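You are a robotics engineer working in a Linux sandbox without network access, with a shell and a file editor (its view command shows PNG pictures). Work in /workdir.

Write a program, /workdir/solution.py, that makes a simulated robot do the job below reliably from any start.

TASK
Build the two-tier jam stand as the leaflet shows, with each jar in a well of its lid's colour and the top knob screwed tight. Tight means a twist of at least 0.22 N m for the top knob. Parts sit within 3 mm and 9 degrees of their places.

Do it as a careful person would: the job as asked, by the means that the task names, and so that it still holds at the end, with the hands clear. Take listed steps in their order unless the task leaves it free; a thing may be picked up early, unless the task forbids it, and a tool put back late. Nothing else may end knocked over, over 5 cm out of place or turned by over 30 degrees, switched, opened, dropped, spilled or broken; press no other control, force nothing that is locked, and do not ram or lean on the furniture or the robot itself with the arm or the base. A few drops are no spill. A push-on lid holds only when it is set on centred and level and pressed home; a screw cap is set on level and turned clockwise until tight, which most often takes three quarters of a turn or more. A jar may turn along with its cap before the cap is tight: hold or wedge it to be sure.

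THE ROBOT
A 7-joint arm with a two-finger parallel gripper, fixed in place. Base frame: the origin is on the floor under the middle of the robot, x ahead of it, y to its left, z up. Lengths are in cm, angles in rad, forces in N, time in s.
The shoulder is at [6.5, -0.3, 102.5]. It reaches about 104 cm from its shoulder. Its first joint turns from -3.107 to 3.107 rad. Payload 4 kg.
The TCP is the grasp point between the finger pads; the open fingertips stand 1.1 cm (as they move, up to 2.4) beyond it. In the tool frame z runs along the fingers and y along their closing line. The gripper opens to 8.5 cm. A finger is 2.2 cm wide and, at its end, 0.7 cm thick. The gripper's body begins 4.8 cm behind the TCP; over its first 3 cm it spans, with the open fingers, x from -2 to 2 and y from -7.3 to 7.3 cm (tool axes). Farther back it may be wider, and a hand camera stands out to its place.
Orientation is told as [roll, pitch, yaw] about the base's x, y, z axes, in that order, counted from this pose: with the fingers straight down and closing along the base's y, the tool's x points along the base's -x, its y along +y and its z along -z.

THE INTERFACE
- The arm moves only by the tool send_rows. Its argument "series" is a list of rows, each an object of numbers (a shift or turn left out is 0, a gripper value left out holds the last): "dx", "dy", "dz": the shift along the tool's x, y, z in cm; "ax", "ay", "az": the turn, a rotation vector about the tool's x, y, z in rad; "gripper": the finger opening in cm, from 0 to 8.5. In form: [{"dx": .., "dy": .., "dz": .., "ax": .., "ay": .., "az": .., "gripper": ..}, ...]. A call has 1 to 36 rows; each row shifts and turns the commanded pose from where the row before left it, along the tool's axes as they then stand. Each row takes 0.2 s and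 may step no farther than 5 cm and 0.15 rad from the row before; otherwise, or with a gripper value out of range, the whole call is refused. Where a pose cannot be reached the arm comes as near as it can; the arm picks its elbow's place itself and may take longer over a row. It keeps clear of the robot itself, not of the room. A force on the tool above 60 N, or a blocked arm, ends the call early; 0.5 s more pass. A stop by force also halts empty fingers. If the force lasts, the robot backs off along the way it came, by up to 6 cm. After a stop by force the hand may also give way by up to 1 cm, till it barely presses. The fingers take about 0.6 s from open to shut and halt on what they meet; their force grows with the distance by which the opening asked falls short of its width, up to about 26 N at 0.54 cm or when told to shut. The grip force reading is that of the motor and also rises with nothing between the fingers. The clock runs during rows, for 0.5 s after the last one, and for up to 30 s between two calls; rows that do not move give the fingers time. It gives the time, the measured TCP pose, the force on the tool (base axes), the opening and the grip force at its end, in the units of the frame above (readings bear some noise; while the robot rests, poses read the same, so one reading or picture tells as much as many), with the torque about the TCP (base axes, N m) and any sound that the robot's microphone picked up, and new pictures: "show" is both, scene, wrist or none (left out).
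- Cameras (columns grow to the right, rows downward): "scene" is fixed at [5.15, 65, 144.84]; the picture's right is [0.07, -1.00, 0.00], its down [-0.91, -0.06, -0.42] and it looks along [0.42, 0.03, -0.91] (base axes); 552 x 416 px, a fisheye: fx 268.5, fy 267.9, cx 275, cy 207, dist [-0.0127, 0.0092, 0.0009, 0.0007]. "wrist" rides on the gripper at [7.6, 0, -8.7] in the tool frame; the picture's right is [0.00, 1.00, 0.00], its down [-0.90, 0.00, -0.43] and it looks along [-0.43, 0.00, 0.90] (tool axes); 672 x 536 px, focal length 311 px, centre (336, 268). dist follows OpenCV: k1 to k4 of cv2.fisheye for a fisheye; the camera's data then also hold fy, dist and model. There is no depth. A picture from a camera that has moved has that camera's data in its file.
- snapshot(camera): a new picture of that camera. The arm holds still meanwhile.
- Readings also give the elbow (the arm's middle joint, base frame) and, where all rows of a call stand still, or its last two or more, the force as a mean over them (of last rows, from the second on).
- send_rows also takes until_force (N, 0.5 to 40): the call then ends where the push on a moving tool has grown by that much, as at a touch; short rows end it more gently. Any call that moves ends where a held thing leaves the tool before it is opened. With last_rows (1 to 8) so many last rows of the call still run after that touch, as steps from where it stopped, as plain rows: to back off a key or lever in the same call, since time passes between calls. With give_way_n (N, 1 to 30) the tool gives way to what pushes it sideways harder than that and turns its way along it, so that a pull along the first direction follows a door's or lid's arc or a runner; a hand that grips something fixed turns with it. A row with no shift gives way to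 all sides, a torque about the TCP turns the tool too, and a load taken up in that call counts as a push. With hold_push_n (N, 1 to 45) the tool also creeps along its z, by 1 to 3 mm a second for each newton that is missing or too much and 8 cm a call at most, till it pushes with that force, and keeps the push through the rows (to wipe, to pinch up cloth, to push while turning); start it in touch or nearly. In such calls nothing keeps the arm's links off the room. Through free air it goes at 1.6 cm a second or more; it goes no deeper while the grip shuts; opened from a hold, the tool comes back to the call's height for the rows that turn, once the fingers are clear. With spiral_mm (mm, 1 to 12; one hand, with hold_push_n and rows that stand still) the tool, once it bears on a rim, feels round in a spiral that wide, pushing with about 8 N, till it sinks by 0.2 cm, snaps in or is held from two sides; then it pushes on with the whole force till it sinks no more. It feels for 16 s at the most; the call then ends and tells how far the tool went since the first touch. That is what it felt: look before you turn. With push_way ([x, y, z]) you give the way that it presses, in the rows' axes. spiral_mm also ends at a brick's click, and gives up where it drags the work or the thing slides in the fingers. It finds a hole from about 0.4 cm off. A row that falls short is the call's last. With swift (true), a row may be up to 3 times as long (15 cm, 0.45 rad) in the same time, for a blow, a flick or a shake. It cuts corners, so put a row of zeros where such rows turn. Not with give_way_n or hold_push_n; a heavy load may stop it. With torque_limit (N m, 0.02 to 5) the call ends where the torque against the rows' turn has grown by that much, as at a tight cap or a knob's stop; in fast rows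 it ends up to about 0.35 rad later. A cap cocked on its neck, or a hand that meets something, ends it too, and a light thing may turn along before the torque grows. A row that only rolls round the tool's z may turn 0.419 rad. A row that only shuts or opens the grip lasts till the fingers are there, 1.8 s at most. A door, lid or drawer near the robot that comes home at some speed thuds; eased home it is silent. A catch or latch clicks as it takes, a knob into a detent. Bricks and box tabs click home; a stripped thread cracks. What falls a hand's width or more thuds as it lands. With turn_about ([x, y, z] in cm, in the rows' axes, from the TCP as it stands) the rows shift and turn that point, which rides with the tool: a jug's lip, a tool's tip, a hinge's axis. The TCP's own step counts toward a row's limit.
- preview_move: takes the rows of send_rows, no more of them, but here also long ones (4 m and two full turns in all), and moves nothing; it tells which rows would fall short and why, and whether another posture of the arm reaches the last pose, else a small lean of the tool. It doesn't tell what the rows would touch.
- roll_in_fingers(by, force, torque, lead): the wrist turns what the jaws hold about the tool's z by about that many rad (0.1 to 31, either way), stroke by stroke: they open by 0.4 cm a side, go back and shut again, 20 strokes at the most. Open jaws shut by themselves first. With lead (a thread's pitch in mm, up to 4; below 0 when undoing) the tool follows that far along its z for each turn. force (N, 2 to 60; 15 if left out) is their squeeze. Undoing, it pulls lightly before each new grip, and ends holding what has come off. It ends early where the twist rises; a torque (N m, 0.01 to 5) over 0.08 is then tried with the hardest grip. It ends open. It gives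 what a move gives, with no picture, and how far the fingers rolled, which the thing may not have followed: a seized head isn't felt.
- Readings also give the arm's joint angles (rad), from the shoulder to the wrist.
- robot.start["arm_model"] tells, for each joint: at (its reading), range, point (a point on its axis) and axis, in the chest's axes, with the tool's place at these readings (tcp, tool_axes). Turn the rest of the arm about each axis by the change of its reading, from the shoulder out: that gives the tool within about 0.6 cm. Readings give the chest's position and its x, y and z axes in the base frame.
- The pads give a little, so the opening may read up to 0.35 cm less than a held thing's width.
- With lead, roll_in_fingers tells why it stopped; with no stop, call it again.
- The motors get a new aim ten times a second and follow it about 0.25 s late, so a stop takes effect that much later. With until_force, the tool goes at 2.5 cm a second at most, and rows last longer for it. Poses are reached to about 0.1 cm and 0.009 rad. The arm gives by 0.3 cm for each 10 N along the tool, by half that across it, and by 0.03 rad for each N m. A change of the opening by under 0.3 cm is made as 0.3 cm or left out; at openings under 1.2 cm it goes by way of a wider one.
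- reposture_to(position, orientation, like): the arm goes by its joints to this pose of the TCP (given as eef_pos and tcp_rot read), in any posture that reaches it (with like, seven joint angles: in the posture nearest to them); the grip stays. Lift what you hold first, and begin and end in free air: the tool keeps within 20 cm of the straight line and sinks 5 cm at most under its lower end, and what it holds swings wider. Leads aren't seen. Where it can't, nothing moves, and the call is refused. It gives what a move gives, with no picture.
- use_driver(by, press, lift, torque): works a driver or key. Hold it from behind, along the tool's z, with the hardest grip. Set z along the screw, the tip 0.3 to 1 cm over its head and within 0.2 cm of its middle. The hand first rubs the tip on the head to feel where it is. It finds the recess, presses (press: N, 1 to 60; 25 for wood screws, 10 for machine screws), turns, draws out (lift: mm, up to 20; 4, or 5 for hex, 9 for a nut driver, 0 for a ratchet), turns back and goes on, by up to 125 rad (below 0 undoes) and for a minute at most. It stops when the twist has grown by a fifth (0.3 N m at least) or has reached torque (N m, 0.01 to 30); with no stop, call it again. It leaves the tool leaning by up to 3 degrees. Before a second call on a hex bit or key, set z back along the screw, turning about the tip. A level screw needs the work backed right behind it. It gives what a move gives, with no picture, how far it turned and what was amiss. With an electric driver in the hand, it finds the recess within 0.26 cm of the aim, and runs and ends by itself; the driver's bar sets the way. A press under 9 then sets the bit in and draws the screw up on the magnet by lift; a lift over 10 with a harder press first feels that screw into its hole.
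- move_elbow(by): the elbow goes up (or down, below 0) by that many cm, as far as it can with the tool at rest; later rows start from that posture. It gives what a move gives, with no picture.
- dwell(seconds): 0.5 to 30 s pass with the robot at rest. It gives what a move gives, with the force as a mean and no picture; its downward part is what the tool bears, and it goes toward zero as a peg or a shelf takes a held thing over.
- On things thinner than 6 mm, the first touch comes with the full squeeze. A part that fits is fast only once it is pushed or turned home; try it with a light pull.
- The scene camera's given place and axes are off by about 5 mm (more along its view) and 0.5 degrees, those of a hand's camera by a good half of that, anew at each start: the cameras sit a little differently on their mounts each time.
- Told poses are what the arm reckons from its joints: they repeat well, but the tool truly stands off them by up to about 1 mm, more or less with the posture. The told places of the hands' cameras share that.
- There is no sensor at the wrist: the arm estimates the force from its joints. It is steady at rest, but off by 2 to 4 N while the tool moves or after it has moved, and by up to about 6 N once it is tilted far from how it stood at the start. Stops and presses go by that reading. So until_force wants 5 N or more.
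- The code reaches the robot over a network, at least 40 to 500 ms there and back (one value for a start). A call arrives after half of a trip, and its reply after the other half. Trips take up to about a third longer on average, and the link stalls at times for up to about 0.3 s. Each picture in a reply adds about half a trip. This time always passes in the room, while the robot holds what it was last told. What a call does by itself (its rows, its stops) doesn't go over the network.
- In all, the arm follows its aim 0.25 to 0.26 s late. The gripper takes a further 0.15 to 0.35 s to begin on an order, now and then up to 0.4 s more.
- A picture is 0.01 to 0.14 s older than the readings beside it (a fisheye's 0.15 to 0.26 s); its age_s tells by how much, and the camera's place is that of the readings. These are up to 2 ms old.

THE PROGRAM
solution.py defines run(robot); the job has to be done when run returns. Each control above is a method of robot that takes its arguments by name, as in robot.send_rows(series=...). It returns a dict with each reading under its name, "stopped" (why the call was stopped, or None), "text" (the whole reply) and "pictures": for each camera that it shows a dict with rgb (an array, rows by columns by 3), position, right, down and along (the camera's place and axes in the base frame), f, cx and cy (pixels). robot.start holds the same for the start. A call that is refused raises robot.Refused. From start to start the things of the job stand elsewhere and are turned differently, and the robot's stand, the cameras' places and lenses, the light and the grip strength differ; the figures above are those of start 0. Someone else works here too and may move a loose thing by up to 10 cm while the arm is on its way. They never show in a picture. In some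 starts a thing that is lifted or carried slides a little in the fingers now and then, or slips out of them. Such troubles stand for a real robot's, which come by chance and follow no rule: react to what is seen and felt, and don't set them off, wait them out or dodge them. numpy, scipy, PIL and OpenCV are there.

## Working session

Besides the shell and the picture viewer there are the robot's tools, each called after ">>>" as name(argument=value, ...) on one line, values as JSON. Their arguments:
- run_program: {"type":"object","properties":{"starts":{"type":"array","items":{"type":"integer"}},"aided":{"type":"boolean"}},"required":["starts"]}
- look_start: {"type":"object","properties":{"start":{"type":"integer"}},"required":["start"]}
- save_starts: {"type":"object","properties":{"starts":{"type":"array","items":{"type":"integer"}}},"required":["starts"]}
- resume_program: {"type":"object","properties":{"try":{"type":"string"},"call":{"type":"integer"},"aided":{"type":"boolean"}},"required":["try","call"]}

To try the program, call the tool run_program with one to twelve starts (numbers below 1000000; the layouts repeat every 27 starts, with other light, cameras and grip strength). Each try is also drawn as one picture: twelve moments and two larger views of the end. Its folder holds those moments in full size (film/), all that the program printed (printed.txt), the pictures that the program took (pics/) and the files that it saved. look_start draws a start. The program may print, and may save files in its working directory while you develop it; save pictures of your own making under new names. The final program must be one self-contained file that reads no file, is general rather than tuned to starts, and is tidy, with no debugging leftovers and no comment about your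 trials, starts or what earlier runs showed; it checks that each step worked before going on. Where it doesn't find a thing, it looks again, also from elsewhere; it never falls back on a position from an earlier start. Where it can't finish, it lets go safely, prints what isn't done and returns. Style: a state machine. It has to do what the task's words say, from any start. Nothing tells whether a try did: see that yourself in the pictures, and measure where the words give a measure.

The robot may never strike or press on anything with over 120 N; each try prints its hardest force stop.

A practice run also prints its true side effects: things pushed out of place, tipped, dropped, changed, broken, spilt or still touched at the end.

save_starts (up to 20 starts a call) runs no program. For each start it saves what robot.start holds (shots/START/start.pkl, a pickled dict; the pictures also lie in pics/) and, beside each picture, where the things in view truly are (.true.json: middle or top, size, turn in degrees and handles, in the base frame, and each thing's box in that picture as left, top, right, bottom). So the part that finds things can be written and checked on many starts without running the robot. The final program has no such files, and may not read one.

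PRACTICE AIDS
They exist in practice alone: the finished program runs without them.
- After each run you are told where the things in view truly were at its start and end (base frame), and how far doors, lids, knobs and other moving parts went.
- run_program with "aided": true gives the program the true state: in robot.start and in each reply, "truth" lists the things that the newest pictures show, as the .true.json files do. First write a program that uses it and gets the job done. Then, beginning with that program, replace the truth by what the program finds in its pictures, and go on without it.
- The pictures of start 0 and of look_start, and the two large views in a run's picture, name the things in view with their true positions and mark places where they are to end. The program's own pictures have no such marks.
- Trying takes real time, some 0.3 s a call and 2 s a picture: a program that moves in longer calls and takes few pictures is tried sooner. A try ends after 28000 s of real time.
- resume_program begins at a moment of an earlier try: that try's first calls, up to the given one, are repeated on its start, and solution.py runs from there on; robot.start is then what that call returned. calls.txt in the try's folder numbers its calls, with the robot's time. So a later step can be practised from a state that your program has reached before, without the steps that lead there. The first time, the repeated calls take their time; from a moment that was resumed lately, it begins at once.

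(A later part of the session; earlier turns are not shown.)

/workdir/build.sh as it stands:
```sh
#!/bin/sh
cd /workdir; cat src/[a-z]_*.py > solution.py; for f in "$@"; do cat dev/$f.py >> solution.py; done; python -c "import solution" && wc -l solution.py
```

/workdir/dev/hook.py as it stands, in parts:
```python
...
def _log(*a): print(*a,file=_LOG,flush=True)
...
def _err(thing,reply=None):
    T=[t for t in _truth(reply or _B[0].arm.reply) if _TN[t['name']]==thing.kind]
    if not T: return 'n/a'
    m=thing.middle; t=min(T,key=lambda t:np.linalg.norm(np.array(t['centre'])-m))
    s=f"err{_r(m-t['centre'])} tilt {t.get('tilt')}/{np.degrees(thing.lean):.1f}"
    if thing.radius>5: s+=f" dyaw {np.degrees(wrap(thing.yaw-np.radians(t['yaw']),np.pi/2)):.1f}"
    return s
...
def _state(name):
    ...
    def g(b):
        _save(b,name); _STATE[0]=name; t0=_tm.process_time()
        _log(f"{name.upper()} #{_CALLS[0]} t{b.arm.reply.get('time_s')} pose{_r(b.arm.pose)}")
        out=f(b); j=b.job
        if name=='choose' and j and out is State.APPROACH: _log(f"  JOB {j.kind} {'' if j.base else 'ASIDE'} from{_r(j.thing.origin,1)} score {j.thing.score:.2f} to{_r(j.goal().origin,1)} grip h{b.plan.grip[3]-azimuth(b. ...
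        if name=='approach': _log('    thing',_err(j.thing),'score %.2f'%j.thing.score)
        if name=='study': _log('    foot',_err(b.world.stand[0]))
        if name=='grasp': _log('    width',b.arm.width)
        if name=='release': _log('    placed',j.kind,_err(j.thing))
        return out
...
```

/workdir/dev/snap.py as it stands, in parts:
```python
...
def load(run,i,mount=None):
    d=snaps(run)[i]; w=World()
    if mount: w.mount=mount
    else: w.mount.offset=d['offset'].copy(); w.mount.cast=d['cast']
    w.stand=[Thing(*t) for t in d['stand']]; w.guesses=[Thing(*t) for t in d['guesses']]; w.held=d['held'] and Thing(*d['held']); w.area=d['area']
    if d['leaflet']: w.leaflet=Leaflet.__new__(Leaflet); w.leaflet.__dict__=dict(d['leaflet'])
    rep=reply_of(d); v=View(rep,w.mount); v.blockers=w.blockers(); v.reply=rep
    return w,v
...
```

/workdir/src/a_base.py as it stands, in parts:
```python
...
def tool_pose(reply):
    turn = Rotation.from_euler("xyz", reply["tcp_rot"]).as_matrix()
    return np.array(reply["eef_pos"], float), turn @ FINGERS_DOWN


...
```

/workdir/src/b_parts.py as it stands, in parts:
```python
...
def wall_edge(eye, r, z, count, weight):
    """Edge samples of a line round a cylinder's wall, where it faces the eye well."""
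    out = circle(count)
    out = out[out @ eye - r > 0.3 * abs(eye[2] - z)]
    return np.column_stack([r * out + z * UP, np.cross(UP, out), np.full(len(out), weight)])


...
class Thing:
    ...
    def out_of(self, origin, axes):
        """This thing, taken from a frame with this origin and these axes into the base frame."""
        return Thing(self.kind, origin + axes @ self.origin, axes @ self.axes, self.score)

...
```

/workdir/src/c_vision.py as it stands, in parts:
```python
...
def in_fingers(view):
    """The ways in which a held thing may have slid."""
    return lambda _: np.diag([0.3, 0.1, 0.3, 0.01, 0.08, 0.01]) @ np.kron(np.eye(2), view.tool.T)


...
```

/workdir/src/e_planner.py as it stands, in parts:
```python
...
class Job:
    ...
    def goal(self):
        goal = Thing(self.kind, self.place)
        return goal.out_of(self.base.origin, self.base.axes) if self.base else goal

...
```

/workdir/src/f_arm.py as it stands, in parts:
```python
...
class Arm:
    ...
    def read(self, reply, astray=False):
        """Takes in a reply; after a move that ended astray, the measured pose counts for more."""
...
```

View /workdir/pics/a.png

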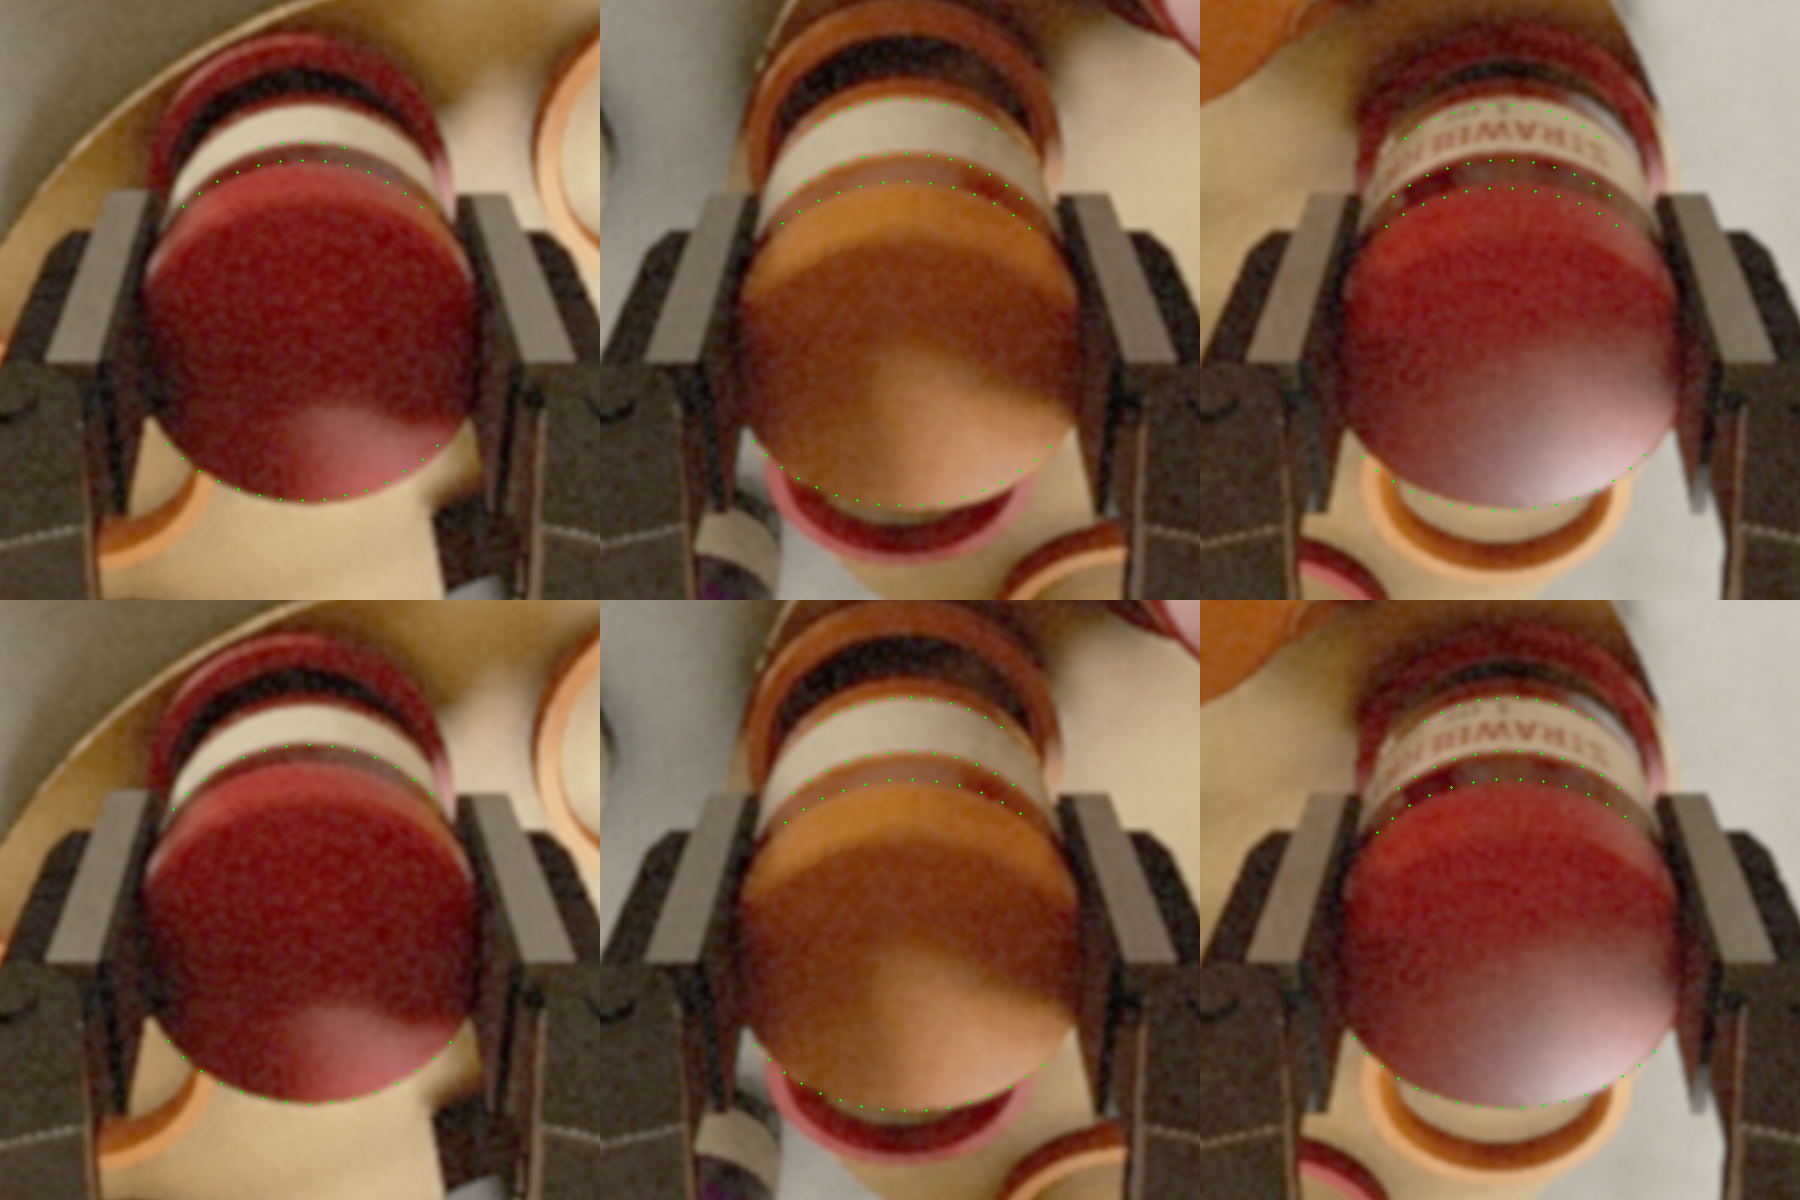

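```bash
cd /workdir && cat > dev/ed.py <<'EOF'
def sub(p,a,b):
    p='/workdir/'+p; s=open(p).read(); assert s.count(a)>=1,(p,a); open(p,'w').write(s.replace(a,b))
def between(p,a,b,new):
    p='/workdir/'+p; s=open(p).read(); i=s.index(a); j=s.index(b,i) if b else len(s); open(p,'w').write(s[:i]+new+s[j:])
EOF
python - <<'EOF'
exec(open('/workdir/dev/ed.py').read())
sub('src/b_parts.py','- r > 0.3 * abs(eye[2] - z)','- r > 0.17 * abs(eye[2] - z)')
sub('src/c_vision.py','np.diag([0.3, 0.1, 0.3, 0.01, 0.08, 0.01])','np.diag([0.06, 0.05, 0.06, 0.003, 0.01, 0.005])')
sub('dev/hook.py',"""        if name=='release':""","""        if name=='grasp' and b.load: _log('    gripped',_err(b.load.out_of(*tool_pose(b.arm.reply))),b.arm.reply['grip_force'])
        if name=='carry' and b.load: _log('    carried',_err(b.load.out_of(*tool_pose(b.arm.reply))),b.arm.width,b.arm.reply['contact_force'])
        if name=='lower' and b.load: _log('    lowered',_err(b.load.out_of(*tool_pose(b.arm.reply))),'above goal %.2f'%(b.load.out_of(*tool_pose(b.arm.reply)).origin[2]-j.goal().origin[2]),b.arm.reply['contact_force'])
        if name=='release':""")
EOF
./build.sh hook
```

```text
1921 solution.py
```

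>>> run_program(starts=[0,1,2,3,4,5], aided=true)

```text
start 0: the program ran to its end; ended at 1148 s after 412 calls; force stops 0; side effects: none; picture: runs/015_start0/film.png
truly, at the start (base frame, cm): jam stand foot middle [50.6, 45.5, 84.3], turned -46.0 degrees; large tier middle [34.6, 66.5, 75.4], turned -164.0 degrees; small tier middle [72.1, 40.8, 75.4], turned 41.0 degrees; strawberry jam jar middle [60.4, 10.1, 76.1], turned 100.0 degrees; marmalade jar middle [66.9, 3.2, 76.1], turned 111.0 degrees; strawberry jam jar middle [63.7, 29.5, 76.1], turned -18.0 degrees; marmalade jar middle [54.2, 14.5, 76.1], turned -13.0 degrees; strawberry jam jar middle [64.6, 55.0, 76.1], turned 44.0 degrees; marmalade jar middle [70.6, 23.4, 76.1], turned -33.0 degrees; strawberry jam jar middle [46.7, 30.5, 76.1], turned -21.0 degrees; marmalade jar middle [76.5, 16.7, 76.1], turned 21.0 degrees; grape jelly jar middle [50.8, 22.2, 76.1], turned -25.0 degrees; grape jelly jar middle [69.9, 12.8, 76.1], turned -69.0 degrees; grape jelly jar middle [77.2, 2.8, 76.1], turned -3.0 degrees; grape jelly jar middle [82.2, 29.6, 76.1], turned 81.0 degrees; short black sleeve middle [8.5, 58.0, 75.0], turned -19.0 degrees
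truly, at the end (base frame, cm): large tier middle [50.6, 45.5, 79.4], turned -136.0 degrees; small tier middle [50.6, 45.5, 87.4], turned 42.0 degrees; strawberry jam jar middle [44.3, 39.4, 80.8], turned 165.0 degrees; marmalade jar middle [50.4, 36.9, 80.8], turned 148.0 degrees; strawberry jam jar middle [56.6, 39.2, 80.8], turned 4.0 degrees; marmalade jar middle [59.3, 45.3, 80.8], turned 39.0 degrees; strawberry jam jar middle [44.6, 51.8, 80.8], turned 56.0 degrees; marmalade jar middle [50.8, 54.2, 80.8], turned -30.0 degrees; strawberry jam jar middle [56.9, 51.5, 80.8], turned -55.0 degrees; marmalade jar middle [41.9, 45.7, 80.8], turned 61.0 degrees; grape jelly jar middle [54.3, 48.9, 88.8], turned -6.0 degrees; grape jelly jar middle [54.0, 41.8, 88.8], turned -9.0 degrees; grape jelly jar middle [46.9, 42.2, 88.8], turned 41.0 degrees; grape jelly jar middle [47.3, 49.2, 88.8], turned 78.0 degrees; green sleeve middle [50.6, 45.6, 90.5], turned -87.0 degrees; thick washer middle [50.6, 45.5, 92.6], turned -50.0 degrees
end {'SURVEY': 1, 'CHOOSE': 21, 'STUDY': 1, 'APPROACH': 20, 'GRASP': 20, 'CARRY': 20, 'ALIGN': 20, 'LOWER': 20, 'RELEASE': 19, 'TIGHTEN': 1, 'INSPECT': 1}

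start 1: the program ran to its end; ended at 1166 s after 414 calls; force stops 0; side effects: none; picture: runs/015_start1/film.png
truly, at the start (base frame, cm): jam stand foot middle [54.9, 22.3, 84.3], turned -54.0 degrees; large tier middle [35.1, 53.7, 75.4], turned 45.0 degrees; small tier middle [73.7, 14.6, 75.4], turned -44.0 degrees; strawberry jam jar middle [64.2, -22.9, 76.1], turned 88.0 degrees; marmalade jar middle [85.9, 5.5, 76.1], turned 40.0 degrees; strawberry jam jar middle [42.6, 12.6, 76.1], turned -80.0 degrees; marmalade jar middle [58.1, -12.2, 76.1], turned 130.0 degrees; strawberry jam jar middle [36.1, 22.9, 76.1], turned 140.0 degrees; marmalade jar middle [60.7, -2.4, 76.1], turned -145.0 degrees; strawberry jam jar middle [84.5, -9.4, 76.1], turned 9.0 degrees; marmalade jar middle [61.3, 7.1, 76.1], turned -132.0 degrees; grape jelly jar middle [55.3, 2.8, 76.1], turned -149.0 degrees; grape jelly jar middle [69.6, -12.7, 76.1], turned 43.0 degrees; grape jelly jar middle [40.0, 31.9, 76.1], turned -127.0 degrees; grape jelly jar middle [51.1, 38.5, 76.1], turned -67.0 degrees; short black sleeve middle [30.0, 19.2, 75.0], turned -62.0 degrees
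truly, at the end (base frame, cm): large tier middle [54.9, 22.3, 79.4], turned -54.0 degrees; small tier middle [54.9, 22.3, 87.4], turned -50.0 degrees; strawberry jam jar middle [47.9, 17.2, 80.8], turned 101.0 degrees; marmalade jar middle [46.4, 23.5, 80.8], turned 81.0 degrees; strawberry jam jar middle [61.9, 27.4, 80.8], turned -92.0 degrees; marmalade jar middle [53.7, 13.7, 80.8], turned 159.0 degrees; strawberry jam jar middle [60.1, 15.3, 80.8], turned 116.0 degrees; marmalade jar middle [56.1, 30.9, 80.8], turned -143.0 degrees; strawberry jam jar middle [49.7, 29.2, 80.8], turned 21.0 degrees; marmalade jar middle [63.5, 20.9, 80.8], turned -122.0 degrees; grape jelly jar middle [51.7, 26.2, 88.8], turned -153.0 degrees; grape jelly jar middle [51.1, 19.1, 88.8], turned 77.0 degrees; grape jelly jar middle [58.1, 18.5, 88.8], turned -167.0 degrees; grape jelly jar middle [58.7, 25.4, 88.8], turned -113.0 degrees; green sleeve middle [55.0, 22.3, 90.5], turned 139.0 degrees; thick washer middle [54.9, 22.3, 92.6], turned -58.0 degrees
end {'SURVEY': 1, 'CHOOSE': 21, 'STUDY': 1, 'APPROACH': 20, 'GRASP': 20, 'CARRY': 20, 'ALIGN': 20, 'LOWER': 20, 'RELEASE': 19, 'TIGHTEN': 1, 'INSPECT': 1}

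start 2: the program ran to its end; ended at 344 s after 117 calls; force stops 0; side effects: js lower is still touched; picture: runs/015_start2/film.png
truly, at the start (base frame, cm): jam stand foot middle [64.9, 28.3, 84.3], turned 14.0 degrees; large tier middle [64.4, 65.9, 75.4], turned 89.0 degrees; small tier middle [63.9, 3.4, 75.4], turned -106.0 degrees; strawberry jam jar middle [38.5, -9.2, 76.1], turned 71.0 degrees; marmalade jar middle [69.4, -11.0, 76.1], turned 52.0 degrees; strawberry jam jar middle [48.3, 27.7, 76.1], turned -1.0 degrees; marmalade jar middle [48.9, 4.1, 76.1], turned 81.0 degrees; strawberry jam jar middle [44.9, -23.7, 76.1], turned 135.0 degrees; marmalade jar middle [43.1, 21.1, 76.1], turned 37.0 degrees; strawberry jam jar middle [41.0, 3.1, 76.1], turned -24.0 degrees; marmalade jar middle [40.8, 31.7, 76.1], turned -15.0 degrees; grape jelly jar middle [50.2, 21.3, 76.1], turned 175.0 degrees; grape jelly jar middle [47.9, -9.4, 76.1], turned -159.0 degrees; grape jelly jar middle [49.6, 11.7, 76.1], turned -172.0 degrees; grape jelly jar middle [52.8, -21.8, 76.1], turned -131.0 degrees; short black sleeve middle [46.7, 48.2, 75.0], turned -150.0 degrees
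truly, at the end (base frame, cm): jam stand foot middle [62.1, 26.9, 84.3], turned 26.0 degrees; large tier middle [45.6, 33.0, 82.2], turned 46.0 degrees; small tier middle [63.9, 3.4, 75.4], turned -106.0 degrees; strawberry jam jar middle [38.5, -9.2, 76.1], turned 71.0 degrees; marmalade jar middle [69.4, -11.0, 76.1], turned 52.0 degrees; marmalade jar middle [48.9, 4.1, 76.1], turned 81.0 degrees; strawberry jam jar middle [44.9, -23.7, 76.1], turned 135.0 degrees; marmalade jar middle [43.1, 21.1, 76.1], turned 37.0 degrees; strawberry jam jar middle [41.0, 3.1, 76.1], turned -24.0 degrees; grape jelly jar middle [58.0, -11.9, 76.1], turned 122.0 degrees; grape jelly jar middle [47.9, -9.4, 76.1], turned -159.0 degrees; grape jelly jar middle [49.6, 11.7, 76.1], turned -172.0 degrees; grape jelly jar middle [52.8, -21.8, 76.1], turned -131.0 degrees; short black sleeve middle [62.1, 26.8, 77.0], turned -144.0 degrees; green sleeve middle [49.2, 35.7, 75.7], turned -28.0 degrees; top knob middle [36.7, 12.7, 75.8], turned -133.0 degrees
CARRY: a pose was out of reach
Not done
end {'SURVEY': 1, 'CHOOSE': 7, 'STUDY': 2, 'APPROACH': 5, 'GRASP': 5, 'CARRY': 5, 'ALIGN': 3, 'LOWER': 4, 'RELEASE': 4, 'RECOVER': 1, 'GIVE_UP': 1}

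start 3: the program ran to its end; ended at 438 s after 149 calls; force stops 0; side effects: none; picture: runs/015_start3/film.png
truly, at the start (base frame, cm): jam stand foot middle [49.3, 49.9, 84.3], turned -48.0 degrees; large tier middle [18.5, 71.4, 75.4], turned -40.0 degrees; small tier middle [57.6, 32.7, 75.4], turned -38.0 degrees; strawberry jam jar middle [74.1, 2.7, 76.1], turned -72.0 degrees; marmalade jar middle [77.8, 22.2, 76.1], turned 160.0 degrees; strawberry jam jar middle [31.4, 39.9, 76.1], turned -113.0 degrees; marmalade jar middle [44.9, 11.4, 76.1], turned -100.0 degrees; strawberry jam jar middle [51.2, 20.2, 76.1], turned 34.0 degrees; marmalade jar middle [37.6, 21.6, 76.1], turned -100.0 degrees; strawberry jam jar middle [65.9, -4.3, 76.1], turned 42.0 degrees; marmalade jar middle [62.0, 13.0, 76.1], turned -103.0 degrees; grape jelly jar middle [13.3, 48.8, 76.1], turned 60.0 degrees; grape jelly jar middle [57.1, 6.9, 76.1], turned -22.0 degrees; grape jelly jar middle [44.9, 24.9, 76.1], turned 78.0 degrees; grape jelly jar middle [41.5, 40.4, 76.1], turned 124.0 degrees; short black sleeve middle [23.2, 48.4, 75.0], turned -23.0 degrees
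truly, at the end (base frame, cm): large tier middle [32.9, 56.1, 79.4], turned -23.0 degrees; small tier middle [57.6, 32.7, 75.4], turned -38.0 degrees; strawberry jam jar middle [74.1, 2.7, 76.1], turned -72.0 degrees; marmalade jar middle [77.8, 22.2, 76.1], turned 160.0 degrees; marmalade jar middle [44.9, 11.4, 76.1], turned -100.0 degrees; strawberry jam jar middle [51.2, 20.2, 76.1], turned 34.0 degrees; marmalade jar middle [37.2, 16.5, 76.1], turned -92.0 degrees; strawberry jam jar middle [65.9, -4.3, 76.1], turned 42.0 degrees; marmalade jar middle [62.0, 13.0, 76.1], turned -103.0 degrees; grape jelly jar middle [13.3, 48.8, 76.1], turned 60.0 degrees; grape jelly jar middle [57.1, 6.9, 76.1], turned -22.0 degrees; grape jelly jar middle [44.9, 24.9, 76.1], turned 78.0 degrees; grape jelly jar middle [41.5, 40.4, 76.1], turned 124.0 degrees; long brass sleeve middle [33.1, 31.9, 76.6], turned -119.0 degrees; green sleeve middle [7.8, 56.1, 75.7], turned 53.0 degrees; thick washer middle [23.7, 30.0, 74.4], turned 155.0 degrees
CARRY: stopped in row 8: the held thing left the tool; the commanded pose is now the measured one
Not done
end {'SURVEY': 1, 'CHOOSE': 9, 'STUDY': 2, 'APPROACH': 7, 'GRASP': 6, 'CARRY': 7, 'ALIGN': 5, 'LOWER': 6, 'RELEASE': 5, 'RECOVER': 1, 'GIVE_UP': 1}

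start 4: the program ran to its end; ended at 704 s after 349 calls; force stops 0; side effects: js jar3 is still touched; picture: runs/015_start4/film.png
truly, at the start (base frame, cm): jam stand foot middle [46.1, 53.1, 84.3], turned -130.0 degrees; large tier middle [22.9, 68.2, 75.4], turned -57.0 degrees; small tier middle [64.0, 35.4, 75.4], turned -39.0 degrees; strawberry jam jar middle [59.5, 1.2, 76.1], turned -7.0 degrees; marmalade jar middle [70.8, 18.1, 76.1], turned 174.0 degrees; strawberry jam jar middle [39.1, 42.5, 76.1], turned -47.0 degrees; marmalade jar middle [49.2, 26.8, 76.1], turned 65.0 degrees; strawberry jam jar middle [52.6, 42.6, 76.1], turned 49.0 degrees; marmalade jar middle [41.2, 20.6, 76.1], turned -115.0 degrees; strawberry jam jar middle [54.9, 20.0, 76.1], turned -13.0 degrees; marmalade jar middle [80.2, 18.3, 76.1], turned -130.0 degrees; grape jelly jar middle [34.3, 37.4, 76.1], turned -57.0 degrees; grape jelly jar middle [57.9, 9.4, 76.1], turned -47.0 degrees; grape jelly jar middle [42.1, 30.0, 76.1], turned 164.0 degrees; grape jelly jar middle [74.7, 26.1, 76.1], turned -98.0 degrees; short black sleeve middle [11.1, 53.7, 75.0], turned 3.0 degrees
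truly, at the end (base frame, cm): jam stand foot middle [34.9, 48.2, 84.3], turned -118.0 degrees; large tier middle [34.9, 48.2, 79.5], turned -118.0 degrees; small tier middle [64.0, 35.4, 75.4], turned -39.0 degrees; strawberry jam jar middle [59.5, 1.2, 76.1], turned -7.0 degrees; marmalade jar middle [70.8, 18.1, 76.1], turned 174.0 degrees; strawberry jam jar middle [39.0, 55.9, 80.5], turned -13.0 degrees; marmalade jar middle [43.2, 50.7, 80.5], turned 88.0 degrees; strawberry jam jar middle [52.6, 42.6, 76.1], turned 49.0 degrees; marmalade jar middle [41.2, 20.6, 76.1], turned -115.0 degrees; strawberry jam jar middle [54.9, 20.0, 76.1], turned -13.0 degrees; marmalade jar middle [80.2, 18.3, 76.1], turned -130.0 degrees; grape jelly jar middle [5.9, 60.0, 76.1], turned -20.0 degrees; grape jelly jar middle [57.9, 9.4, 76.1], turned -47.0 degrees; grape jelly jar middle [42.1, 30.0, 76.1], turned 164.0 degrees; grape jelly jar middle [74.7, 26.1, 76.1], turned -98.0 degrees; long brass sleeve middle [13.2, 42.0, 76.6], turned 125.0 degrees
Not done
end {'SURVEY': 1, 'CHOOSE': 11, 'STUDY': 3, 'APPROACH': 8, 'GRASP': 8, 'CARRY': 41, 'ALIGN': 39, 'LOWER': 40, 'RELEASE': 7, 'FIND_STAND': 1}

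start 5: the program ran to its end; ended at 661 s after 322 calls; force stops 0; side effects: js jar3 is still touched; picture: runs/015_start5/film.png
truly, at the start (base frame, cm): jam stand foot middle [51.0, 30.5, 84.3], turned -54.0 degrees; large tier middle [38.9, 54.7, 75.4], turned -45.0 degrees; small tier middle [81.8, 16.0, 75.4], turned -46.0 degrees; strawberry jam jar middle [65.3, -8.1, 76.1], turned -60.0 degrees; marmalade jar middle [59.9, -13.9, 76.1], turned 147.0 degrees; strawberry jam jar middle [74.4, -1.3, 76.1], turned 30.0 degrees; marmalade jar middle [45.0, 8.4, 76.1], turned 124.0 degrees; strawberry jam jar middle [30.5, 20.5, 76.1], turned -103.0 degrees; marmalade jar middle [54.6, 12.3, 76.1], turned 64.0 degrees; strawberry jam jar middle [49.1, 0.0, 76.1], turned 31.0 degrees; marmalade jar middle [74.2, 26.5, 76.1], turned 26.0 degrees; grape jelly jar middle [59.6, 19.9, 76.1], turned 89.0 degrees; grape jelly jar middle [85.1, 1.3, 76.1], turned -75.0 degrees; grape jelly jar middle [69.9, -19.8, 76.1], turned 39.0 degrees; grape jelly jar middle [63.8, 37.1, 76.1], turned 104.0 degrees; short black sleeve middle [20.8, 44.4, 75.0], turned 120.0 degrees
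truly, at the end (base frame, cm): jam stand foot middle [50.9, 30.5, 84.3], turned -53.0 degrees; large tier middle [50.9, 30.5, 79.4], turned -137.0 degrees; small tier middle [81.8, 16.0, 75.4], turned -46.0 degrees; strawberry jam jar middle [65.3, -8.1, 76.1], turned -60.0 degrees; marmalade jar middle [59.9, -13.9, 76.1], turned 147.0 degrees; strawberry jam jar middle [74.4, -1.3, 76.1], turned 30.0 degrees; marmalade jar middle [51.0, 38.9, 81.4], turned -173.0 degrees; strawberry jam jar middle [57.2, 36.4, 80.8], turned -105.0 degrees; marmalade jar middle [59.6, 30.2, 80.8], turned 113.0 degrees; strawberry jam jar middle [49.1, 0.0, 76.1], turned 31.0 degrees; grape jelly jar middle [62.0, 6.0, 76.1], turned 75.0 degrees; grape jelly jar middle [69.9, -19.8, 76.1], turned 39.0 degrees; grape jelly jar middle [66.0, 14.0, 76.1], turned 85.0 degrees; long brass sleeve middle [41.3, 15.0, 76.6], turned 154.0 degrees; green sleeve middle [11.5, 43.4, 75.7], turned 97.0 degrees; thick washer middle [37.2, 23.6, 74.4], turned -59.0 degrees
Not done
end {'SURVEY': 1, 'CHOOSE': 8, 'STUDY': 1, 'APPROACH': 7, 'GRASP': 7, 'CARRY': 41, 'ALIGN': 40, 'LOWER': 40, 'RELEASE': 6}
```

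```bash
cd /workdir; ls runs | tail -7; for s in 0 1; do grep -A32 '^TIGHTEN' runs/015_start$s/log.txt | cut -c1-520; grep -B8 '^TIGHTEN' runs/015_start$s/log.txt | cut -c1-200; done
```

```text
014_start1
015_start0
015_start1
015_start2
015_start3
015_start4
015_start5
TIGHTEN #398 t914.9 pose[50.61, 45.63, 97.46, 0.8, 0.01]
    #399 roll_in_fingers t965.6 pos[50.56, 45.57, 97.27] F[1.8, 0.6, 3.1] M[-0.19, 0.33, -0.03] w5.05 None [] time_s: 965.6 | eef_pos: [50.56, 45.57, 97.27] | tcp_rot: [-0.009, 0.004, 1.359] | contact_force: [1.8, 0.6, 3.1] | mean force: [1.69, 0.53, 3.05] | moment: [-0.19, 0.33, -0.03] | grip_width: 5.05 | grip_force: 0.0 | joint angles: [0.941, 0.887, 0.428, 0.747, -0.318, 1.555, -2.436] | elbow: [25.82, 26.1, 128.91] | chest position: [0.01, 0.01, 102.47] | chest axes: [[1.0, 0.0, 0.0], [0.0, 1.0, 0.0], [0.0, 0.
  pic 91 [([50.6, 45.5, 84.3], -46.0, 0)]
    #401 roll_in_fingers t1027.2 pos[50.56, 45.6, 97.07] F[2.5, -1.2, 3.3] M[0.16, 0.36, 0.0] w5.05 None [] time_s: 1027.2 | eef_pos: [50.56, 45.6, 97.07] | tcp_rot: [0.014, 0.012, 1.927] | contact_force: [2.5, -1.2, 3.3] | mean force: [2.61, -0.95, 3.39] | moment: [0.16, 0.36, 0.0] | grip_width: 5.05 | grip_force: 0.1 | joint angles: [0.88, 0.899, 0.26, 0.703, -0.195, 1.574, -1.927] | elbow: [27.51, 25.09, 128.6] | chest position: [0.01, 0.01, 102.47] | chest axes: [[1.0, 0.0, 0.0], [0.0, 1.0, 0.0], [0.0, 0.0, 1.0
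  pic 92 [([50.6, 45.5, 84.3], -46.0, 0)]
    #403 roll_in_fingers t1089.5 pos[50.6, 45.58, 96.89] F[0.9, 1.4, 2.0] M[-0.19, 0.15, 0.0] w4.97 None [] time_s: 1089.5 | eef_pos: [50.6, 45.58, 96.89] | tcp_rot: [0.03, 0.005, 2.491] | contact_force: [0.9, 1.4, 2.0] | mean force: [0.81, 1.9, 1.98] | moment: [-0.19, 0.15, 0.0] | grip_width: 4.97 | grip_force: 0.1 | joint angles: [0.843, 0.909, 0.147, 0.677, -0.106, 1.588, -1.401] | elbow: [28.51, 24.5, 128.2] | chest position: [0.01, 0.01, 102.47] | chest axes: [[1.0, 0.0, 0.0], [0.0, 1.0, 0.0], [0.0, 0.0, 1.0]]
  pic 93 [([50.6, 45.5, 84.3], -46.0, 0)]
    #405 roll_in_fingers t1116.8 pos[50.58, 45.61, 96.93] F[1.6, 0.5, 1.0] M[-0.09, 0.36, -0.07] w4.97 the twist at the wrist rose to the torque asked for [] time_s: 1116.8 | eef_pos: [50.58, 45.61, 96.93] | tcp_rot: [-0.019, -0.031, -1.586] | contact_force: [1.6, 0.5, 1.0] | mean force: [1.37, 0.36, 1.09] | moment: [-0.09, 0.36, -0.07] | grip_width: 4.97 | grip_force: 0.0 | joint angles: [0.731, 0.934, -0.234, 0.648, 0.192, 1.611, 0.682] | elbow: [31.49, 22.1, 127.6] | chest position: [0.01, 0.01, 102.47] | chest 
  pic 94 [([50.6, 45.5, 84.3], -46.0, 0)]
    #407 roll_in_fingers t1129.8 pos[50.57, 45.6, 96.94] F[1.0, 1.1, 1.1] M[-0.1, 0.22, -0.11] w5.08 the twist at the wrist rose to the torque asked for [] time_s: 1129.8 | eef_pos: [50.57, 45.6, 96.94] | tcp_rot: [-0.012, -0.033, -1.617] | contact_force: [1.0, 1.1, 1.1] | mean force: [1.05, 1.2, 0.8] | moment: [-0.1, 0.22, -0.11] | grip_width: 5.08 | grip_force: 0.0 | joint angles: [0.735, 0.927, -0.227, 0.66, 0.192, 1.6, 0.653] | elbow: [31.3, 22.1, 127.81] | chest position: [0.01, 0.01, 102.47] | chest axes: [[1
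  pic 95 [([50.6, 45.5, 84.3], -46.0, 0)]
    #409 roll_in_fingers t1143.1 pos[50.55, 45.57, 96.94] F[1.7, 1.2, 0.7] M[-0.1, 0.38, 0.04] w5.08 the twist at the wrist rose to the torque asked for [] time_s: 1143.1 | eef_pos: [50.55, 45.57, 96.94] | tcp_rot: [-0.005, -0.031, -1.644] | contact_force: [1.7, 1.2, 0.7] | mean force: [1.79, 1.17, 0.75] | moment: [-0.1, 0.38, 0.04] | grip_width: 5.08 | grip_force: 0.1 | joint angles: [0.737, 0.922, -0.22, 0.67, 0.188, 1.592, 0.625] | elbow: [31.11, 21.99, 128.09] | chest position: [0.01, 0.01, 102.47] | chest axes
  pic 96 [([50.6, 45.5, 84.3], -46.0, 0)]
INSPECT #411 t1145.2 pose[50.55, 45.57, 96.94, 1.5, -0.03]
END real 1223 cpu 65 {'SURVEY': 1, 'CHOOSE': 21, 'STUDY': 1, 'APPROACH': 20, 'GRASP': 20, 'CARRY': 20, 'ALIGN': 20, 'LOWER': 20, 'RELEASE': 19, 'TIGHTEN': 1, 'INSPECT': 1}
  pic 90 
    load n/a sup 0.73 cov 0.60
    tier err[-0.05, 0.1, 0.01] tilt 0/0.2 dyaw 0.2 sup 0.48 cov 0.47
    stand True small tier sup 0.48 cov 0.47 err[-0.05, 0.1, 0.01] tilt 0/0.2 dyaw 0.2
    post err[-0.04, 0.09, 0.0] tilt 0/0.0 dyaw -2.0 sup 0.74 cov 0.25
LOWER #397 t912.5 pose[50.58, 45.61, 98.97, 0.8, 0.0]
    #398 send_rows t914.9 pos[50.61, 45.63, 97.46] F[-0.4, 0.9, 4.7] M[-0.23, 0.17, 0.08] w3.32 stopped in row 9: the force on the tool changed by as much as was asked; the commanded pose now lies on 
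    lowered n/a above goal 0.88 [-0.4, 0.9, 4.7]
TIGHTEN #398 t914.9 pose[50.61, 45.63, 97.46, 0.8, 0.01]
TIGHTEN #400 t934.3 pose[55.01, 22.26, 97.48, 0.43, 0.0]
    #401 roll_in_fingers t984.7 pos[54.94, 22.24, 97.29] F[0.6, -0.1, 2.5] M[-0.19, -0.01, -0.44] w5.04 None [] time_s: 984.7 | eef_pos: [54.94, 22.24, 97.29] | tcp_rot: [-0.007, 0.0, 0.995] | contact_force: [0.6, -0.1, 2.5] | mean force: [0.56, 0.06, 2.38] | moment: [-0.19, -0.01, -0.44] | grip_width: 5.04 | grip_force: 0.1 | joint angles: [0.74, 0.63, 0.569, 1.286, -0.328, 1.312, -2.325] | elbow: [24.91, 16.4, 136.3] | chest position: [0.0, -0.01, 102.5] | chest axes: [[1.0, 0.0, 0.0], [0.0, 1.0, 0.0], [0.0, 0.0,
  pic 92 [([54.9, 22.3, 84.3], -54.0, 0)]
    #403 roll_in_fingers t1046.3 pos[54.93, 22.22, 97.11] F[0.3, -0.9, 0.1] M[-0.17, 0.19, -0.09] w5.04 None [] time_s: 1046.3 | eef_pos: [54.93, 22.22, 97.11] | tcp_rot: [-0.007, 0.014, 1.559] | contact_force: [0.3, -0.9, 0.1] | mean force: [0.37, -0.78, 0.26] | moment: [-0.17, 0.19, -0.09] | grip_width: 5.04 | grip_force: 0.0 | joint angles: [0.646, 0.609, 0.38, 1.281, -0.206, 1.29, -1.852] | elbow: [25.81, 14.09, 136.79] | chest position: [0.0, -0.01, 102.5] | chest axes: [[1.0, 0.0, 0.0], [0.0, 1.0, 0.0], [0.0,
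  pic 93 [([54.9, 22.3, 84.3], -54.0, 0)]
    #405 roll_in_fingers t1108.2 pos[54.93, 22.3, 96.94] F[1.5, -1.7, 2.2] M[0.09, 0.06, -0.14] w5.04 None [] time_s: 1108.2 | eef_pos: [54.93, 22.3, 96.94] | tcp_rot: [0.017, 0.018, 2.124] | contact_force: [1.5, -1.7, 2.2] | mean force: [1.5, -1.71, 2.15] | moment: [0.09, 0.06, -0.14] | grip_width: 5.04 | grip_force: 0.1 | joint angles: [0.572, 0.614, 0.246, 1.258, -0.126, 1.3, -1.351] | elbow: [26.8, 12.7, 136.8] | chest position: [0.0, -0.01, 102.5] | chest axes: [[1.0, 0.0, 0.0], [0.0, 1.0, 0.0], [0.0, 0.0, 1.0
  pic 94 [([54.9, 22.3, 84.3], -54.0, 0)]
    #407 roll_in_fingers t1135.5 pos[54.96, 22.29, 96.98] F[1.6, -0.9, 1.8] M[-0.04, 0.2, -0.27] w5.08 the twist at the wrist rose to the torque asked for [] time_s: 1135.5 | eef_pos: [54.96, 22.29, 96.98] | tcp_rot: [0.021, 0.0, -3.101] | contact_force: [1.6, -0.9, 1.8] | mean force: [1.38, -0.77, 1.73] | moment: [-0.04, 0.2, -0.27] | grip_width: 5.08 | grip_force: 0.1 | joint angles: [0.429, 0.606, -0.01, 1.26, 0.028, 1.285, -0.407] | elbow: [28.0, 9.5, 137.08] | chest position: [0.0, -0.01, 102.5] | chest axes: 
  pic 95 [([54.9, 22.3, 84.3], -54.0, 0)]
    #409 roll_in_fingers t1148.5 pos[54.95, 22.25, 96.97] F[1.2, -1.0, 0.3] M[-0.02, 0.17, -0.31] w5.08 the twist at the wrist rose to the torque asked for [] time_s: 1148.5 | eef_pos: [54.95, 22.25, 96.97] | tcp_rot: [0.011, -0.002, 3.116] | contact_force: [1.2, -1.0, 0.3] | mean force: [1.12, -0.97, 0.3] | moment: [-0.02, 0.17, -0.31] | grip_width: 5.08 | grip_force: 0.0 | joint angles: [0.429, 0.604, 0.0, 1.264, 0.009, 1.281, -0.457] | elbow: [28.0, 9.5, 137.08] | chest position: [0.0, -0.01, 102.5] | chest axes
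  pic 96 [([54.9, 22.3, 84.3], -54.0, 0)]
    #411 roll_in_fingers t1161.8 pos[54.94, 22.25, 96.95] F[0.0, -0.4, 0.7] M[-0.03, 0.0, -0.28] w5.08 the twist at the wrist rose to the torque asked for [] time_s: 1161.8 | eef_pos: [54.94, 22.25, 96.95] | tcp_rot: [0.009, -0.002, 3.034] | contact_force: [0.0, -0.4, 0.7] | mean force: [0.14, -0.32, 0.57] | moment: [-0.03, 0.0, -0.28] | grip_width: 5.08 | grip_force: 0.1 | joint angles: [0.438, 0.604, 0.019, 1.264, -0.005, 1.281, -0.529] | elbow: [27.89, 9.68, 137.11] | chest position: [0.0, -0.01, 102.5] | chest 
  pic 97 [([54.9, 22.3, 84.3], -54.0, 0)]
INSPECT #413 t1163.8 pose[54.94, 22.25, 96.95, -0.11, -0.0]
END real 1287 cpu 77 {'SURVEY': 1, 'CHOOSE': 21, 'STUDY': 1, 'APPROACH': 20, 'GRASP': 20, 'CARRY': 20, 'ALIGN': 20, 'LOWER': 20, 'RELEASE': 19, 'TIGHTEN': 1, 'INSPECT': 1}
  pic 91 
    load n/a sup 0.69 cov 0.60
    tier err[0.09, -0.08, 0.01] tilt 0/0.2 dyaw -0.3 sup 0.50 cov 0.46
    stand True small tier sup 0.50 cov 0.46 err[0.09, -0.08, 0.01] tilt 0/0.2 dyaw -0.3
    post err[0.09, -0.1, 0.0] tilt 0/0.0 dyaw 4.5 sup 0.77 cov 0.25
LOWER #399 t932.0 pose[55.01, 22.2, 98.96, 0.43, 0.0]
    #400 send_rows t934.3 pos[55.01, 22.26, 97.48] F[0.6, 0.6, 1.0] M[-0.17, 0.08, -0.05] w3.36 stopped in row 9: the force on the tool changed by as much as was asked; the commanded pose now lies on 
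    lowered n/a above goal 0.90 [0.6, 0.6, 1.0]
TIGHTEN #400 t934.3 pose[55.01, 22.26, 97.48, 0.43, 0.0]
```

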